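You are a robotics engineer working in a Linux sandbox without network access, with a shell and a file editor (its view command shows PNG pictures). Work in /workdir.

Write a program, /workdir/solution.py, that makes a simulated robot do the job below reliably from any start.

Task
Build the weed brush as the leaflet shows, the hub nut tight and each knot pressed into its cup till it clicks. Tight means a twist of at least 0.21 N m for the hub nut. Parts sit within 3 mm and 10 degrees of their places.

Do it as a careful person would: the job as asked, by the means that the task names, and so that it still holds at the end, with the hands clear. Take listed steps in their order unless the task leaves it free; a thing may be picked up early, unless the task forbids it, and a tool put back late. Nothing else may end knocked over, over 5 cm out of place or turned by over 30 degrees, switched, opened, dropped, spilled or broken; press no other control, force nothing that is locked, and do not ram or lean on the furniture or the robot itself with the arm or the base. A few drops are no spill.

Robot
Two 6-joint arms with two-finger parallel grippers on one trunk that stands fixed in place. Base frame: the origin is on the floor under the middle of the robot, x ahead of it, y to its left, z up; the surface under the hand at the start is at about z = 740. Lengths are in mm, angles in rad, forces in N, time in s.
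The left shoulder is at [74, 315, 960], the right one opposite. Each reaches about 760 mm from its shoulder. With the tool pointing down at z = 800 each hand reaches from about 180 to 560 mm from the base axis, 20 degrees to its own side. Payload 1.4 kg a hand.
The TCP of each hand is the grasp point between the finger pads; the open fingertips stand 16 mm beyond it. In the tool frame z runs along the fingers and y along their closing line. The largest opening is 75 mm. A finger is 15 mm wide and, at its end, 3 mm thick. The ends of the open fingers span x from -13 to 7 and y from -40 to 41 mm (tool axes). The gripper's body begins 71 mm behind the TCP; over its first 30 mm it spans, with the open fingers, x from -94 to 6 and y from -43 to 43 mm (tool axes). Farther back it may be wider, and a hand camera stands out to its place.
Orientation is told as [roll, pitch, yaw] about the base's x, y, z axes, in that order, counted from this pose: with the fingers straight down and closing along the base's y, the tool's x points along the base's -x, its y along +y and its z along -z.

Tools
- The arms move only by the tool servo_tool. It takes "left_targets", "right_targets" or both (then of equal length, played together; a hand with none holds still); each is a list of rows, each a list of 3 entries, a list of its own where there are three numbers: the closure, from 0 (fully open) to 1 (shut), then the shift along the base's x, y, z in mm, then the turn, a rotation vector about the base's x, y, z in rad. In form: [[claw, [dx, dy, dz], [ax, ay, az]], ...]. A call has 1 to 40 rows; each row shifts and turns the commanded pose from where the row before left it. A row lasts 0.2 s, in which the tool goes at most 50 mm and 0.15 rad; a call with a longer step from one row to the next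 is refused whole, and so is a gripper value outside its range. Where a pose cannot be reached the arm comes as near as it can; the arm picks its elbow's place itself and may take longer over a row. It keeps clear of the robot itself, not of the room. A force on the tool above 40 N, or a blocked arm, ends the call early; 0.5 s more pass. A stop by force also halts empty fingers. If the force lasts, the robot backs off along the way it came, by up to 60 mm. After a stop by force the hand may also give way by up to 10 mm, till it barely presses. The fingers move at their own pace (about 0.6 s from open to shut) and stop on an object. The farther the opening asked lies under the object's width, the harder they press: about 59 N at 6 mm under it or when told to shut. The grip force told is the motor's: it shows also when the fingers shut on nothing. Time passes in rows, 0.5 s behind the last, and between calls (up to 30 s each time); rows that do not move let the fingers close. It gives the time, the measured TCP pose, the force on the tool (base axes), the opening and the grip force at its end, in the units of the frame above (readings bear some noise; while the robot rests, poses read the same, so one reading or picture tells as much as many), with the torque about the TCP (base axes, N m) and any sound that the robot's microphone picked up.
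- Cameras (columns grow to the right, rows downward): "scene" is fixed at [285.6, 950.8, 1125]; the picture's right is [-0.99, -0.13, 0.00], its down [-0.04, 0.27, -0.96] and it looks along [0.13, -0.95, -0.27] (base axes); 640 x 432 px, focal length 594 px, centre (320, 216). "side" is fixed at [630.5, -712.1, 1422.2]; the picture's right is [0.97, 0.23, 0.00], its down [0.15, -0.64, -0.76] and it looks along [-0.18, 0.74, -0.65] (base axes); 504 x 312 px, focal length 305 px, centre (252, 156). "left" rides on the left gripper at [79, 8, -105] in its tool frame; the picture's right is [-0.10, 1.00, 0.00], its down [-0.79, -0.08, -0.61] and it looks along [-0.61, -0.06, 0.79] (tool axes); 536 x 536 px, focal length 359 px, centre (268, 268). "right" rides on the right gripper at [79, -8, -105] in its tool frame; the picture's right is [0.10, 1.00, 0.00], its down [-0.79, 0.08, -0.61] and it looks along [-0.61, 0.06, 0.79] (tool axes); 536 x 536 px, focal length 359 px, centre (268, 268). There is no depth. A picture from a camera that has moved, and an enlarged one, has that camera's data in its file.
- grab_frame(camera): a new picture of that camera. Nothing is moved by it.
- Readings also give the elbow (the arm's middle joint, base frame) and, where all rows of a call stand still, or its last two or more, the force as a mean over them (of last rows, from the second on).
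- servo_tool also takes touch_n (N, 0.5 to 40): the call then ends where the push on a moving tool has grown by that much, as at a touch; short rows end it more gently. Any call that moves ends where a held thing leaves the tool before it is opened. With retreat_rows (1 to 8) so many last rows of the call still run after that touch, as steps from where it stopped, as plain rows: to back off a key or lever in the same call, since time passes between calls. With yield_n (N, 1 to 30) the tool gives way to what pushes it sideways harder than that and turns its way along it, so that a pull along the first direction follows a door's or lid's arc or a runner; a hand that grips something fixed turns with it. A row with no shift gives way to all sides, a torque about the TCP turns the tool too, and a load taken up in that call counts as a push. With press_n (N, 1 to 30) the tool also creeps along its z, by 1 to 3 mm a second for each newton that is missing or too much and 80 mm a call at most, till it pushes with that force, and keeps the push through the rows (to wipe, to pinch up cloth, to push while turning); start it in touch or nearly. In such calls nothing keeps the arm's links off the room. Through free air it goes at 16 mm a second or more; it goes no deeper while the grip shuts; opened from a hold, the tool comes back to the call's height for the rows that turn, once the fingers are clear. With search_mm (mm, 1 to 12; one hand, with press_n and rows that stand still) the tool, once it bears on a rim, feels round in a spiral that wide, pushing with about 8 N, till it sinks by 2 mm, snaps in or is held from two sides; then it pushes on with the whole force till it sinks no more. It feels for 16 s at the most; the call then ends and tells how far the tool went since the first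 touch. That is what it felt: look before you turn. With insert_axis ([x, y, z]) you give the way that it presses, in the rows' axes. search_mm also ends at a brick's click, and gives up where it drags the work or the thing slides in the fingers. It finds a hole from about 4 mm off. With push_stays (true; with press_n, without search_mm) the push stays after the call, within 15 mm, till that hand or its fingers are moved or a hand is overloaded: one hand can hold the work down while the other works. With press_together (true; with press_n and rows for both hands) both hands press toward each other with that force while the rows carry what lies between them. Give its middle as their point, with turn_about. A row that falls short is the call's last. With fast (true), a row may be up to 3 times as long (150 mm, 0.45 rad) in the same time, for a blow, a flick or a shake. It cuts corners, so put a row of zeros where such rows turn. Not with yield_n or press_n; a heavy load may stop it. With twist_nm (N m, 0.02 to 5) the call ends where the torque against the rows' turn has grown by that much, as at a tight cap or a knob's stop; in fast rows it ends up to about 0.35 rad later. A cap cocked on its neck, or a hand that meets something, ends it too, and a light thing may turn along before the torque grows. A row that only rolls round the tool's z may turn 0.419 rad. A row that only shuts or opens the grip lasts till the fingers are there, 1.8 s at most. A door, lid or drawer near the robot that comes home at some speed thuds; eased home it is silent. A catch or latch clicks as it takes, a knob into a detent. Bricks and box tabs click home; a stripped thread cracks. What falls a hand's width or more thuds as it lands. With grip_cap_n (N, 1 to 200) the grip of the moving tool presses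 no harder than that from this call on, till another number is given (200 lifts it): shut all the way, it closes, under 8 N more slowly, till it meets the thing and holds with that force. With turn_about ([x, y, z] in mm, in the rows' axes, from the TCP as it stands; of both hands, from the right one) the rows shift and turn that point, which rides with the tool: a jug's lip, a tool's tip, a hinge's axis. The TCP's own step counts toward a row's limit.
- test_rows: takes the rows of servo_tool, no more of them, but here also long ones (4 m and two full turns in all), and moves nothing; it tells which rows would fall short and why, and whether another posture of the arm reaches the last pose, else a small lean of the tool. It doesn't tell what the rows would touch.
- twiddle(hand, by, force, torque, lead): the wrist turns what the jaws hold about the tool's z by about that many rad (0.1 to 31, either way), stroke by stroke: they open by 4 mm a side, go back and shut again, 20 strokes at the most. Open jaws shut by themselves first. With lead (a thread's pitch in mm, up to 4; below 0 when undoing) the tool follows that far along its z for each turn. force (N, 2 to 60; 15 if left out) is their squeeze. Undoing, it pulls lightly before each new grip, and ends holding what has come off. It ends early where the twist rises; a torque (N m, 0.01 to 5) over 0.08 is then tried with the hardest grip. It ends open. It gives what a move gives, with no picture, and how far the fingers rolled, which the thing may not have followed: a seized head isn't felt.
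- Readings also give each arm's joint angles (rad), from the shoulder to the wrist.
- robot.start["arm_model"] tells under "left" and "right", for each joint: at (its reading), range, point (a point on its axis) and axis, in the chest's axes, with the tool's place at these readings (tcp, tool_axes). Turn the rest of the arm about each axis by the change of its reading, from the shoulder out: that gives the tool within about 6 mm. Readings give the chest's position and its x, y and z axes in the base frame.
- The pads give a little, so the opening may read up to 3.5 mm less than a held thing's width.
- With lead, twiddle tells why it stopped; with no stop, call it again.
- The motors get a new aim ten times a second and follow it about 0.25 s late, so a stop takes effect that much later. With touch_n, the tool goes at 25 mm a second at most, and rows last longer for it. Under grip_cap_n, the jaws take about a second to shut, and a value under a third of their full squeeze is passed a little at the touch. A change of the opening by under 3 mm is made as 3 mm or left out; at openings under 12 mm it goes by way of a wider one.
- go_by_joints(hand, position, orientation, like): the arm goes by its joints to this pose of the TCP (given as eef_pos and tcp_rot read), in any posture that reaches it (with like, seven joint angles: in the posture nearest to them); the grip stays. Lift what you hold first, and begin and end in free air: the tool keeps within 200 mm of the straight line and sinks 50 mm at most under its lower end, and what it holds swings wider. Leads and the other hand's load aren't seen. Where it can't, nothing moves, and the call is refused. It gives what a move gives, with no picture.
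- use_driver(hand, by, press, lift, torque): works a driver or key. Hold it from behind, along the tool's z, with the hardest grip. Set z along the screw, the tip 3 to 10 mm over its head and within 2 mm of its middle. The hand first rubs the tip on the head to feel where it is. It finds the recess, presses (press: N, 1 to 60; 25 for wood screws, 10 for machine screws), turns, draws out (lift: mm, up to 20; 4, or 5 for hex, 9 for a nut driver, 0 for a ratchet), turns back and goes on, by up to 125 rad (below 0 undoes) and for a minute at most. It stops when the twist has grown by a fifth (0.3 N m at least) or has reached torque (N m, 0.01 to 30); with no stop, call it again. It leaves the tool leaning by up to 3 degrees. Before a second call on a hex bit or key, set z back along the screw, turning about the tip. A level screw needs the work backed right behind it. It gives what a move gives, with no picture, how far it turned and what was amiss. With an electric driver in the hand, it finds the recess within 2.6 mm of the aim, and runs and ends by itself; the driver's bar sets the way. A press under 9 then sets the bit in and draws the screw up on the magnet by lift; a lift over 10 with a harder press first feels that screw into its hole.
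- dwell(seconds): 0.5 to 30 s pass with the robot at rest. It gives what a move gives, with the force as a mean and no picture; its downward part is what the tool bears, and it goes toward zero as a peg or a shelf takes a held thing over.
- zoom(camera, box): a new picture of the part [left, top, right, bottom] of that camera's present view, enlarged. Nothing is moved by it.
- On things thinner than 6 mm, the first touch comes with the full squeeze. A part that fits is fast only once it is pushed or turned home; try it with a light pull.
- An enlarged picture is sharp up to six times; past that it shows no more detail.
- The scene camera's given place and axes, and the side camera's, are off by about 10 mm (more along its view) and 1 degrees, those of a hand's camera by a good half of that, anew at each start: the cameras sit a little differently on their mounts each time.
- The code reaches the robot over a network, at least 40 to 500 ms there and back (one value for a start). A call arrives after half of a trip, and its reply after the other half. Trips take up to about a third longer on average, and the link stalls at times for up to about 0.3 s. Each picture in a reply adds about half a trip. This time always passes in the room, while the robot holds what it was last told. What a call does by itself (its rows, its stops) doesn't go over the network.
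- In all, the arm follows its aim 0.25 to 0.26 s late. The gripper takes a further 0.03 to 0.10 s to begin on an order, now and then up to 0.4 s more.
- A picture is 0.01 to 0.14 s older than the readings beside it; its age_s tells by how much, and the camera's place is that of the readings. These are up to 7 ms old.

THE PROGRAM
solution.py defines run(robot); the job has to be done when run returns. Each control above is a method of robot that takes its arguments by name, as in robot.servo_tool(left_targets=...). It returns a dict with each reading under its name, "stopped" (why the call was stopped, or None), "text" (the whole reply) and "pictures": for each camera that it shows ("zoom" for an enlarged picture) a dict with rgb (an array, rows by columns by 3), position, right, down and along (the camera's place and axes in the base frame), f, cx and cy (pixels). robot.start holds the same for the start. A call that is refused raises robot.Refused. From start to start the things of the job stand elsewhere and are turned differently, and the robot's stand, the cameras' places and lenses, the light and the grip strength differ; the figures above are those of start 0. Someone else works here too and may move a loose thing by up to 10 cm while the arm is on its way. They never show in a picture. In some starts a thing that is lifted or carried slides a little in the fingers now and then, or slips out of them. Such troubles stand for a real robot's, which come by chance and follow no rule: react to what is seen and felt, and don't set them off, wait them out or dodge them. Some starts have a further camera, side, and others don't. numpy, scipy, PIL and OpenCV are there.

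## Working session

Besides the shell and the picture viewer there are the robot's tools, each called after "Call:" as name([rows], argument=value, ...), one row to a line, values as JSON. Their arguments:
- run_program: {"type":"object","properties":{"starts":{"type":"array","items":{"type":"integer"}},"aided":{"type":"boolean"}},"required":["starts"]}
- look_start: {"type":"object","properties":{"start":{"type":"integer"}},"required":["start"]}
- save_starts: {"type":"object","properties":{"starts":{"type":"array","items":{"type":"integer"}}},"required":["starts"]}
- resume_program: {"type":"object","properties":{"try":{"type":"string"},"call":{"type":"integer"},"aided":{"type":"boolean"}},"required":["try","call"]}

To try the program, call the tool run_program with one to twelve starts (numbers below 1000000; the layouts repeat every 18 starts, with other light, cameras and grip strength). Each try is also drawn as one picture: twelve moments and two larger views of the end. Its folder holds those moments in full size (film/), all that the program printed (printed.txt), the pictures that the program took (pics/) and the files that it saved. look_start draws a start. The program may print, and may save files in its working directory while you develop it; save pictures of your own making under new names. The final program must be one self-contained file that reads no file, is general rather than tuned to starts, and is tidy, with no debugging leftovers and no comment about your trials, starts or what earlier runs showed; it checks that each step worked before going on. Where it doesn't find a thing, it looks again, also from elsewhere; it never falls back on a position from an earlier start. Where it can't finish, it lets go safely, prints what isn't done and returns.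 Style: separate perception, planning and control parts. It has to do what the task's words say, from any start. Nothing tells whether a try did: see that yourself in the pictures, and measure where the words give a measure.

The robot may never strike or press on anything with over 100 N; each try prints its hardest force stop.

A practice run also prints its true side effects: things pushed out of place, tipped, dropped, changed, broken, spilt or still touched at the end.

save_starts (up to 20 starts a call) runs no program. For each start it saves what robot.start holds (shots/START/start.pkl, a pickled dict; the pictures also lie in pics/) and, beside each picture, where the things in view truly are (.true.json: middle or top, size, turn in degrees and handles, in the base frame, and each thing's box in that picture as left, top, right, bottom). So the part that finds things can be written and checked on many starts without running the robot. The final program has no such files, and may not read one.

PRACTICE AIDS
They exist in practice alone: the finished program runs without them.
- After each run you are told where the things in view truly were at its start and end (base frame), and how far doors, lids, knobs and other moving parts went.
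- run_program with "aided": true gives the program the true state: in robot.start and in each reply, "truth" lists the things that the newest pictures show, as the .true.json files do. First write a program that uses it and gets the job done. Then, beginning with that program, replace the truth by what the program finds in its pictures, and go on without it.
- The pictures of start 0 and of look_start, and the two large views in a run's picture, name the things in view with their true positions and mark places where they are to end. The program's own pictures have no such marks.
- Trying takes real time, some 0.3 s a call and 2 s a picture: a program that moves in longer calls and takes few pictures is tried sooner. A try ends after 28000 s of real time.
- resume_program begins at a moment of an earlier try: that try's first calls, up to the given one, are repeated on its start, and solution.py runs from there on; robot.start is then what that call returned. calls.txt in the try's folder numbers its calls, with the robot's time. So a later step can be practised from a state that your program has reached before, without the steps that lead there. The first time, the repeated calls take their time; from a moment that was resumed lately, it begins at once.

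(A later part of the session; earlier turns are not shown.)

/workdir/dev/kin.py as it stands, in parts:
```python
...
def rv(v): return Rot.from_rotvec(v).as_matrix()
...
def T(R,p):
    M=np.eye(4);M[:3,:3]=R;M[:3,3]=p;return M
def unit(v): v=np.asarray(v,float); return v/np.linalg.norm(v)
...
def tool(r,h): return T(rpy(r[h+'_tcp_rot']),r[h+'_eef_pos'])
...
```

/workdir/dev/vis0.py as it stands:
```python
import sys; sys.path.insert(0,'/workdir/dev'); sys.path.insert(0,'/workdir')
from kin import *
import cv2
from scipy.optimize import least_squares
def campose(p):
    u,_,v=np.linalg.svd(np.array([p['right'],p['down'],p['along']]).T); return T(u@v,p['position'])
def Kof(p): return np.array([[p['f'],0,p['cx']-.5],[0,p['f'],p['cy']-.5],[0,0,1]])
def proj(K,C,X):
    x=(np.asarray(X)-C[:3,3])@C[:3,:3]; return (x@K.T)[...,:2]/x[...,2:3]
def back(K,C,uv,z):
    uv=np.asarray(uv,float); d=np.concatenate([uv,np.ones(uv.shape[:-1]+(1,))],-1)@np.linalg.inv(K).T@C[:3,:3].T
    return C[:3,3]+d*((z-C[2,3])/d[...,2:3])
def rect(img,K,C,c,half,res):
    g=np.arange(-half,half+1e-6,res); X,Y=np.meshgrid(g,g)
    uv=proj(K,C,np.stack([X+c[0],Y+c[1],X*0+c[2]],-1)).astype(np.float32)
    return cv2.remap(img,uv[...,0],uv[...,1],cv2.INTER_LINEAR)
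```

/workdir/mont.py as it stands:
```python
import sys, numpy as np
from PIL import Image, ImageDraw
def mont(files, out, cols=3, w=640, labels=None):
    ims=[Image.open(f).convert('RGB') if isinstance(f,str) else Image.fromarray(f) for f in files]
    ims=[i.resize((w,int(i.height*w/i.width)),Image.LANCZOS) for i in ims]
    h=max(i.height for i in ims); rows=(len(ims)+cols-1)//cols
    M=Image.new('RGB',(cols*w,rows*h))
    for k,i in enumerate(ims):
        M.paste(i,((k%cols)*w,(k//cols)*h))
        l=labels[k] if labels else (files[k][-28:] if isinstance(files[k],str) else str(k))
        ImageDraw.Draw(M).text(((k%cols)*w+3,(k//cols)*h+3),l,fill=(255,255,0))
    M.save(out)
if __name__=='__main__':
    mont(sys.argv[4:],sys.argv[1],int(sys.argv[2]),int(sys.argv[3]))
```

```bash
cd /workdir; d=$(ls -d runs/*/ | tail -1); grep -E "settle|dwell| w [0-6]" $d/out.txt | cut -c1-120; python3 mont.py tmp/a.png 2 900 $(ls $d/pics/*zoom.png | head -4);  python3 mont.py tmp/b.png 4 480 $(ls $d/pics/*zoom.png | sed -n 5,12p);  python3 mont.py tmp/c.png 3 640 $(ls $d/pics/*zoom.png | sed -n 13,17p)
```

```text
left t 12.8 err [-0.6  1.2 -0.2] [  -0.    -0.3 -129.8] F [-0.6, 0.6, -1.0] w 0.0 29.7 None []
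left t 20.1 err [  29.1 -186.3   19.7] [ -0.2   0.2 103.1] F [-0.1, 0.1, -0.2] w 50.0 0.1 None []
left t 23.6 err [  29.1 -186.4   19.7] [ -0.2   0.2 103.1] F [0.2, 0.4, 0.1] w 26.0 0.1 None []
left t 27.0 err [  29.  -186.1   19.7] [-3.00e-01  1.00e-01  1.03e+02] F [1.0, 0.5, -0.1] w 10.8 0.1 None []
left t 30.5 err [  29.2 -185.9   19.7] [ -0.2   0.2 103.3] F [-0.4, 0.7, -0.4] w 0.0 45.4 None []
   settle [-68.7  76.1  39.1] [ -0.2   0.3 141.7]
   settle [-0.5 -0.5 -0.6] [-0.1  0.1  0.3]
   settle [ 0.4 -0.5 -0.5] [-0.1  0.  -0.1]
   settle [ 0.4 -0.5 -0.5] [-0.1  0.  -0.1]
   settle [ 0.8  0.7 -0.3] [ 0.3 -0.  -0. ]
   after dwell [-0.7 -0.2 -1. ]
   settle [-68.9  82.3  34.9] [-39.8  21.7 124.4]
   settle [0.2 0.4 3.1] [-0.5  0.3  0.4]
   settle [ 0.4  0.2 -0.4] [ 0.  -0.2 -0.1]
   settle [-0.8 -0.7 -0.8] [ 0.2  0.4 -0.1]
   settle [ 0.5 -0.3 -1.3] [0.1 0.1 0.1]
   after dwell [ 0.4  0.  -1.1]
   settle [-69.5  81.9  34.7] [-39.5  21.5 124.5]
   settle [-0.5 -0.5  2.5] [-0.6  0.3  0.2]
   settle [ 0.7 -1.1  0.7] [ 0.2 -0.1 -0. ]
   settle [-0.3  0.6 -1.1] [-0.   0.3  0. ]
   settle [ 0.5 -0.3 -1.5] [ 0.1 -0.1  0. ]
   after dwell [ 0.1  0.1 -1.1]
```

View /workdir/tmp/a.png

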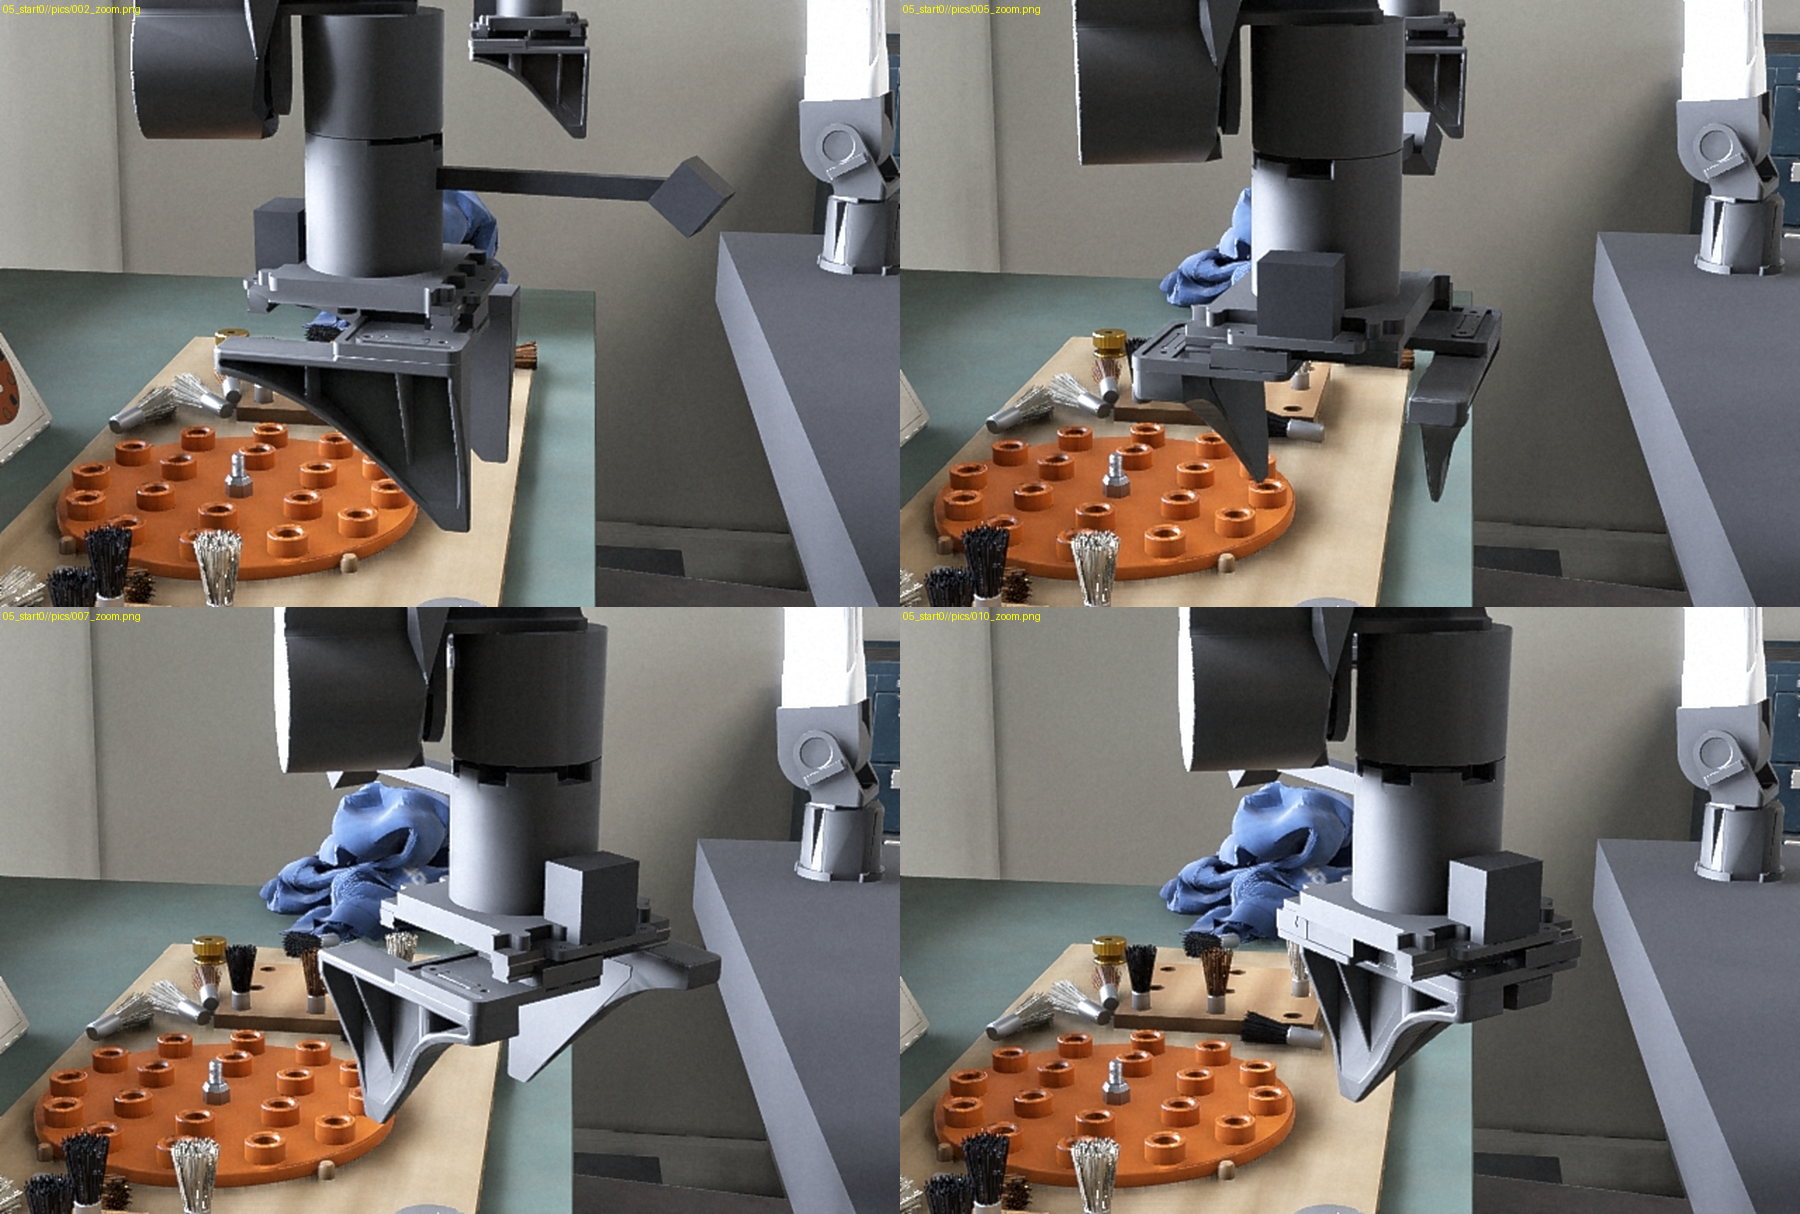

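View /workdir/tmp/b.png

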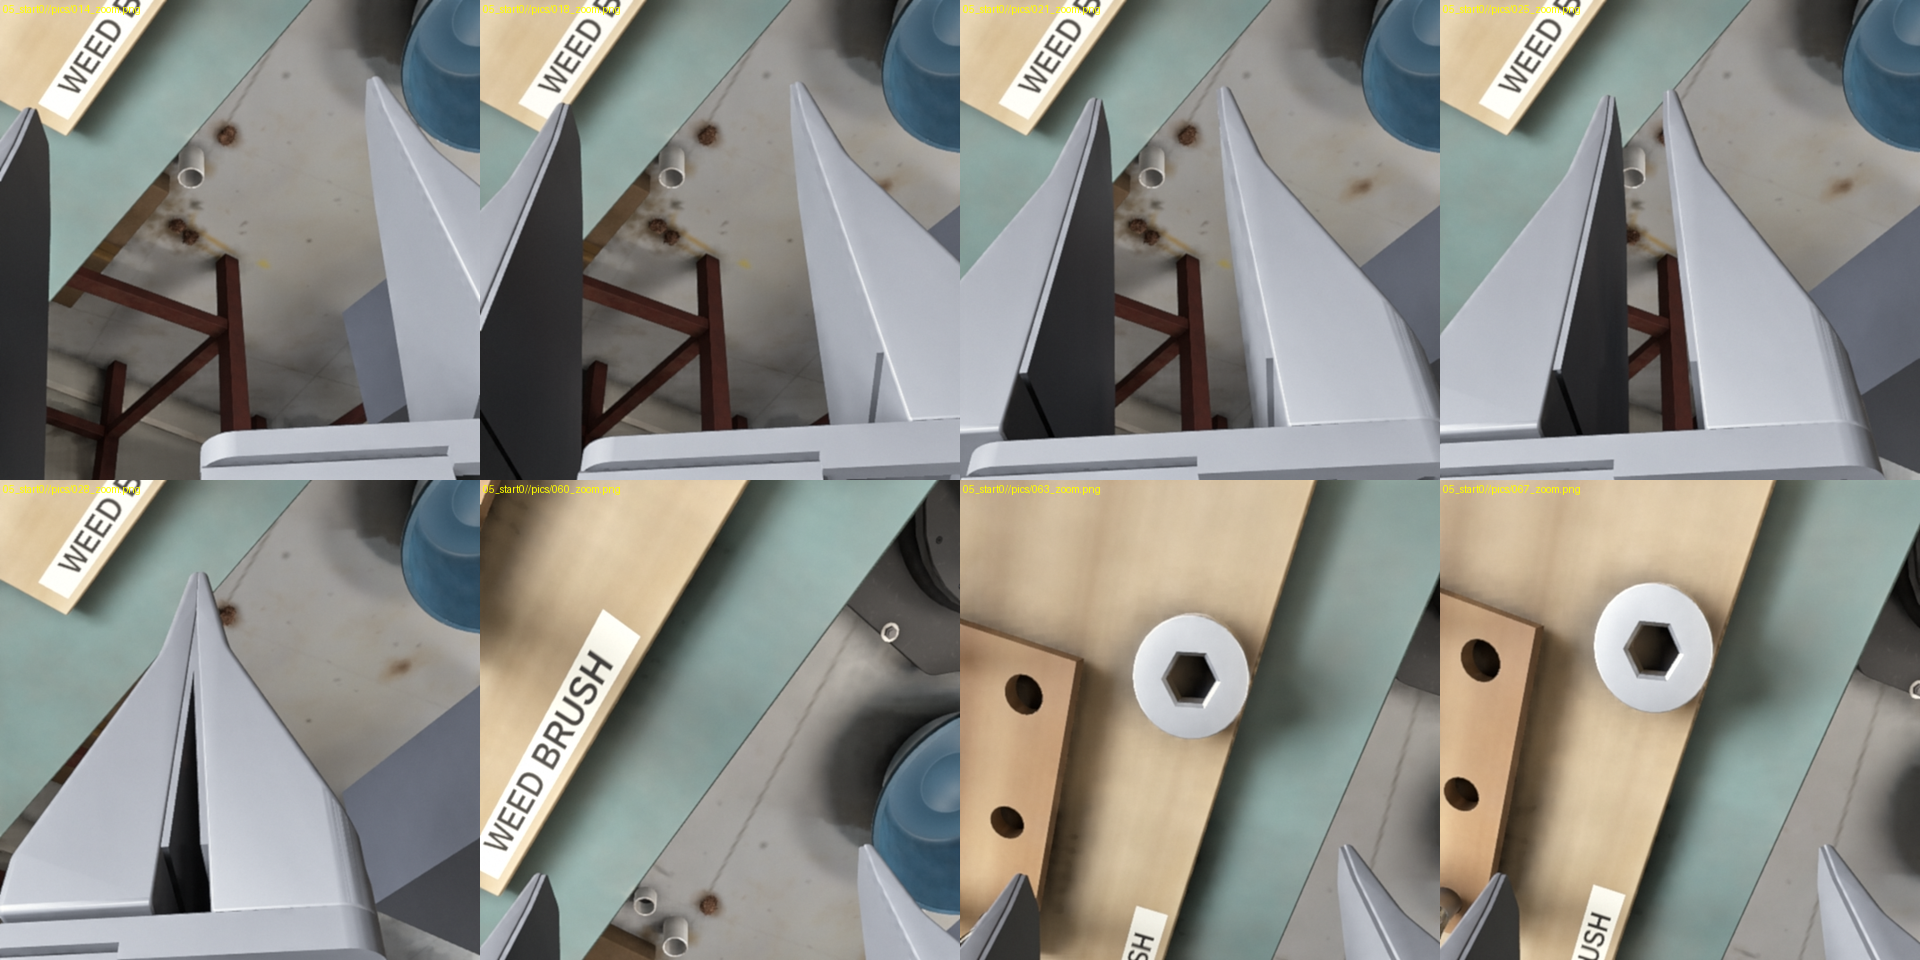

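View /workdir/tmp/c.png

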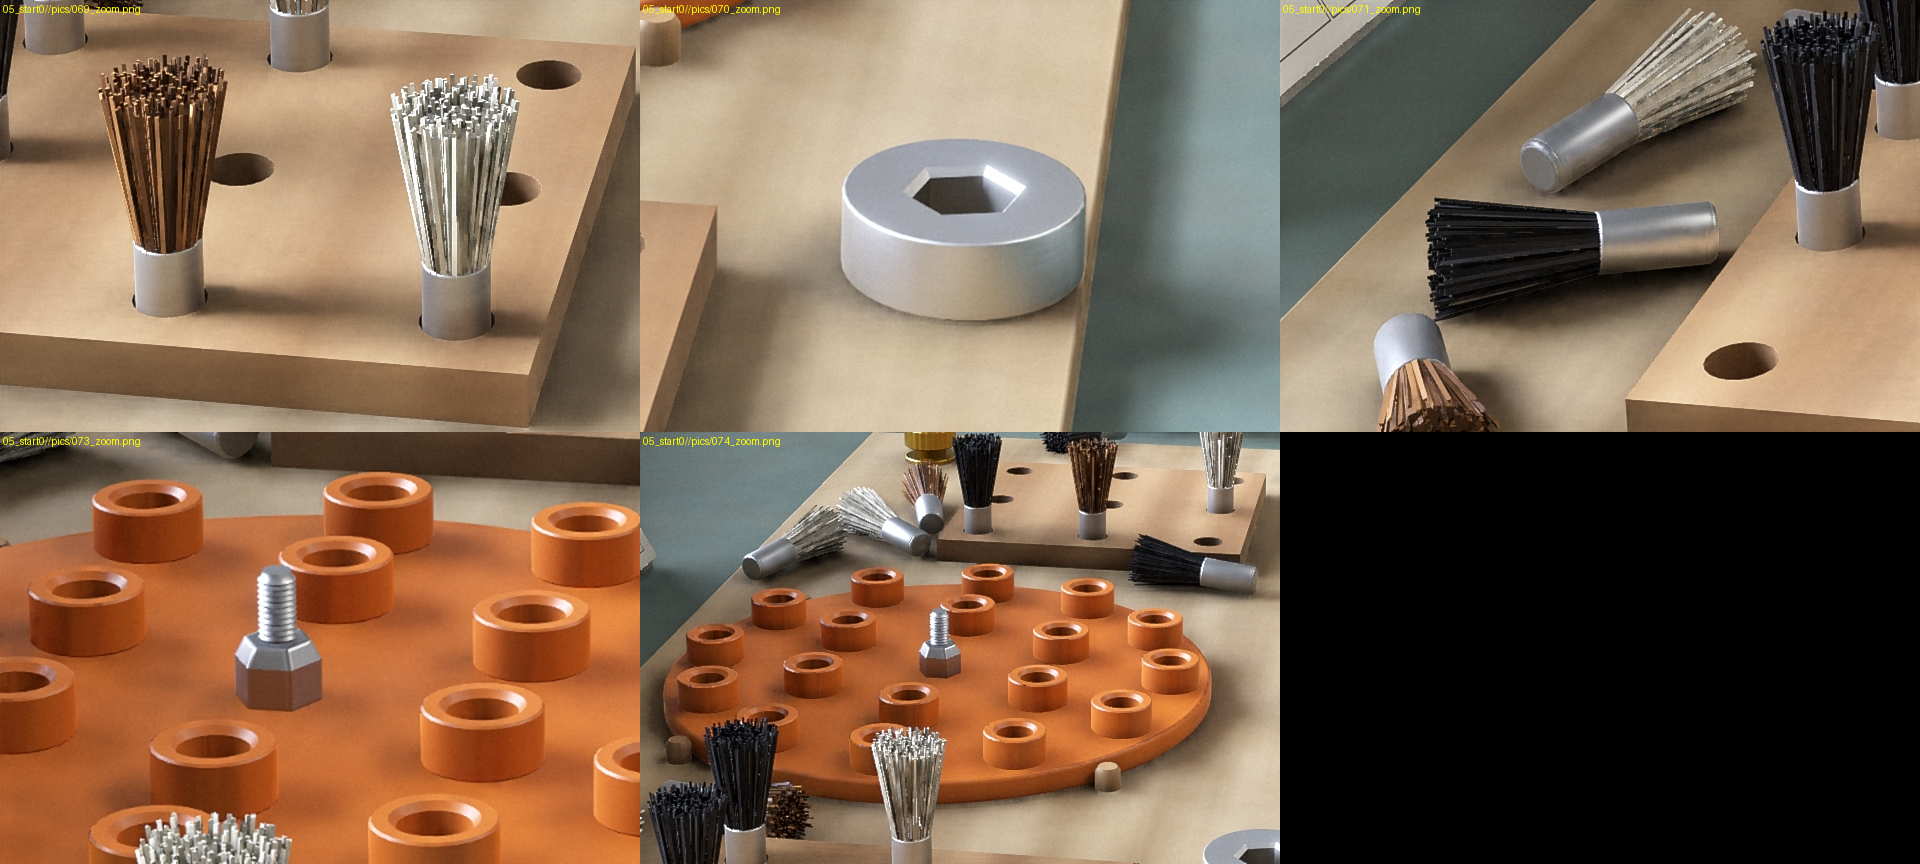

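```bash
cd /workdir
cat > tmp/t.py <<'E'
import sys; sys.path.insert(0,'/workdir/dev')
from vis0 import *
from mont import mont
from scipy.optimize import minimize
from scipy import ndimage as ndi
np.set_printoptions(precision=2,suppress=True,linewidth=200)
L=pickle.load(open('runs/005_start0/log.pkl','rb')); st=L[0][2]
M=np.linalg.inv(tool(st,'left'))@campose(st['pictures']['left']); print(M)
Z=[]
for n,k,r in L:
    if n=='servo_tool': w=r['left_grip_width']
    if n=='zoom' and k['camera']=='left' and k['box'][0]==140: Z.append((w,r['pictures']['zoom']))
K=Kof(Z[0][1]); sc=536/480; print(K)
def ray(u,v): return M[:3,:3]@np.linalg.inv(K)@[u*sc-.5,v*sc-.5,1]
ap={0:((30,109),(373,77)),1:((85,104),(317,83)),2:((137,99),(265,87)),3:((169,96),(230,90))}
def res(x):
    C=T(rv(x[:3]*.01)@M[:3,:3],M[:3,3]+x[3:6]); R=[]
    for i,(a,b) in ap.items():
        for s,u in((-1,a),(1,b)): R+=list(proj(K,C,[5.5,s*(Z[i][0]/2+x[6]),15.5])-(np.array(u)*sc-.5))
    return np.r_[R,x[:3]*3]
r=least_squares(res,np.zeros(7)); print(r.x,r.fun)
M=T(rv(r.x[:3]*.01)@M[:3,:3],M[:3,3]+r.x[3:6])
def hit(u,v,ax,val): d=ray(u,v); return M[:3,3]+d*(val-M[ax,3])/d[ax]
for u in((265,87),(308,166),(425,297),(445,330),(480,415),(264,92),(329,424)): print('front',hit(*u,0,6)-[0,13,0])
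for u in((366,82),(366,117),(409,420)): print('pad',hit(*u,1,37.6))
for u in((376,85),(480,295)): print('inner',hit(*u,0,6)-[0,37.6,0])
G=[]
for w,p in Z:
    g=cv2.GaussianBlur(p['rgb'].astype(np.float32),(0,0),1.2); G.append((cv2.Sobel(g,-1,1,0),cv2.Sobel(g,-1,0,1)))
def score(a,b):
    s=0
    for (w,p),(gx,gy) in list(zip(Z,G))[:4]:
        for sg in(1,-1):
            X=a+np.linspace(0.08,.92,40)[:,None]*(b-a); X=X*[1,sg,1]+[0,sg*w/2,0]; u=proj(K,M,X); t=unit(u[-1]-u[0]); u=u.astype(np.float32)[None]
            d=cv2.remap(gx,u[...,0],u[...,1],1)[0]*t[1]-cv2.remap(gy,u[...,0],u[...,1],1)[0]*t[0]
            s+=np.sqrt(np.linalg.norm(d,axis=1)+1).mean()
    return s
pickle.dump((M,Z),open('tmp/fing.pkl','wb'))
E=[([6,3,15],[6,7.5,-4]),([6,7.5,-4],[6,22,-42]),([6,0,15],[6,2,-55]),([5,0,16],[-5,0,16]),([-5,0,16],[-45,1,-40])]
ims=[p['rgb'].copy() for w,p in Z]
for a,b in E:
    x0=np.r_[a,b].astype(float); best=None
    for t in range(12):
        f=lambda x:-score(x[:3],x[3:])+.01*((x-x0)**2).sum()
        o=minimize(f,x0+np.random.randn(6)*.8,method='Nelder-Mead',options=dict(xatol=.02,fatol=.01,initial_simplex=x0+np.random.randn(7,6)*1.))
        if best is None or o.fun<best.fun: best=o
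    print(best.x,best.fun)
    for im,(w,p) in zip(ims,Z):
        for sg in(1,-1):
            u=proj(K,M,best.x.reshape(2,3)*[1,sg,1]+[0,sg*w/2,0]); cv2.line(im,tuple((u[0]*16).astype(int)),tuple((u[1]*16).astype(int)),(255,0,0),1,cv2.LINE_AA,4)
mont(ims[:3],'tmp/a.png',3,536)
E
python3 tmp/t.py
```

```text
[[  -0.1    -0.79   -0.61   78.61]
 [   1.     -0.08   -0.06    7.65]
 [  -0.     -0.61    0.79 -104.06]
 [   0.      0.      0.      1.  ]]
[[687.2   0.  244.5]
 [  0.  687.2 168. ]
 [  0.    0.    1. ]]
[-0.36  0.    0.4   0.67  3.9   1.58  1.52] [ 1.35 -0.96  0.7   0.89 -0.82 -0.62  0.61 -0.26 -0.97 -0.17 -1.29  0.59  0.29 -0.1   0.13  0.58 -1.09  0.    1.19]
front [ 6.    1.77 14.88]
front [  6.     7.95 -13.88]
front [  6.    21.   -45.42]
front [  6.    22.17 -51.14]
front [  6.    22.79 -63.36]
front [ 6.    1.42 12.85]
front [  6.     4.69 -63.42]
pad [ 3.65 37.6  16.96]
pad [-4.67 37.6  15.08]
pad [-41.81  37.6  -38.04]
inner [ 6.    1.04 11.7 ]
inner [  6.     4.05 -45.71]
[ 6.41  2.01 14.62  6.69  5.   -3.6 ] -88.26463815739775
[  5.7    4.95  -6.89   7.33  16.82 -38.32] -57.46223051839259
[  4.91   0.07  13.38   5.3    4.07 -53.56] -101.6577768949615
[-2.8  -0.   15.02 -6.47  0.1  14.18] -107.24345350123295
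[ -7.78  -0.6   10.54 -44.     1.36 -30.84] -101.49977770971101
```

View /workdir/tmp/a.png

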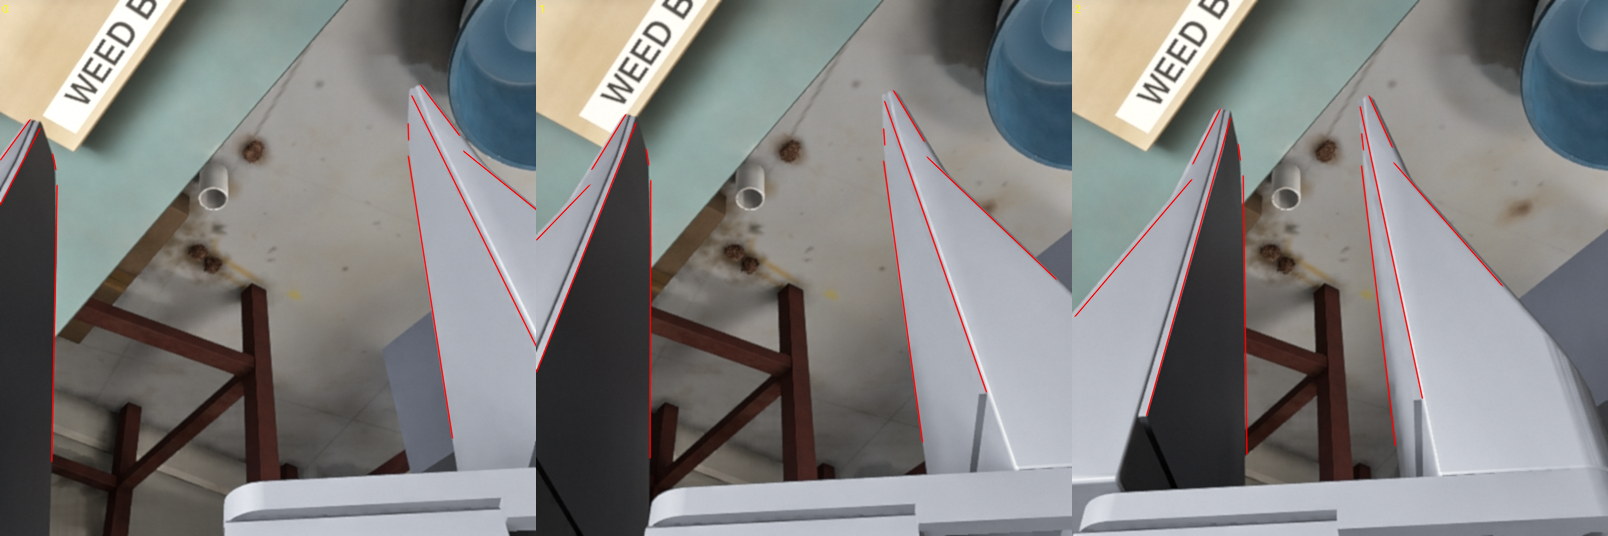

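```bash
cd /workdir; cat > tmp/t.py <<'E'
import sys; sys.path.insert(0,'/workdir/dev')
from vis0 import *
from mont import mont
out=pickle.load(open('tmp/cal.pkl','rb')); ims=[]
for s,h in((0,'left'),(3,'left'),(1,'right')):
    A=[]
    for o in [o for o in out[s] if o['h']==h][:9]:
        g=cv2.GaussianBlur(np.log(o['p']['rgb'].astype(np.float32)+20),(0,0),.8); A.append(np.sqrt((cv2.Sobel(g,-1,1,0)**2+cv2.Sobel(g,-1,0,1)**2).sum(2)))
    m=np.median(A,0); ims.append(np.clip(np.sqrt(m)*130,0,255).astype(np.uint8)[190:])
mont(ims,'tmp/a.png',3,640)
E
python3 tmp/t.py
```

```text
(no output)
```

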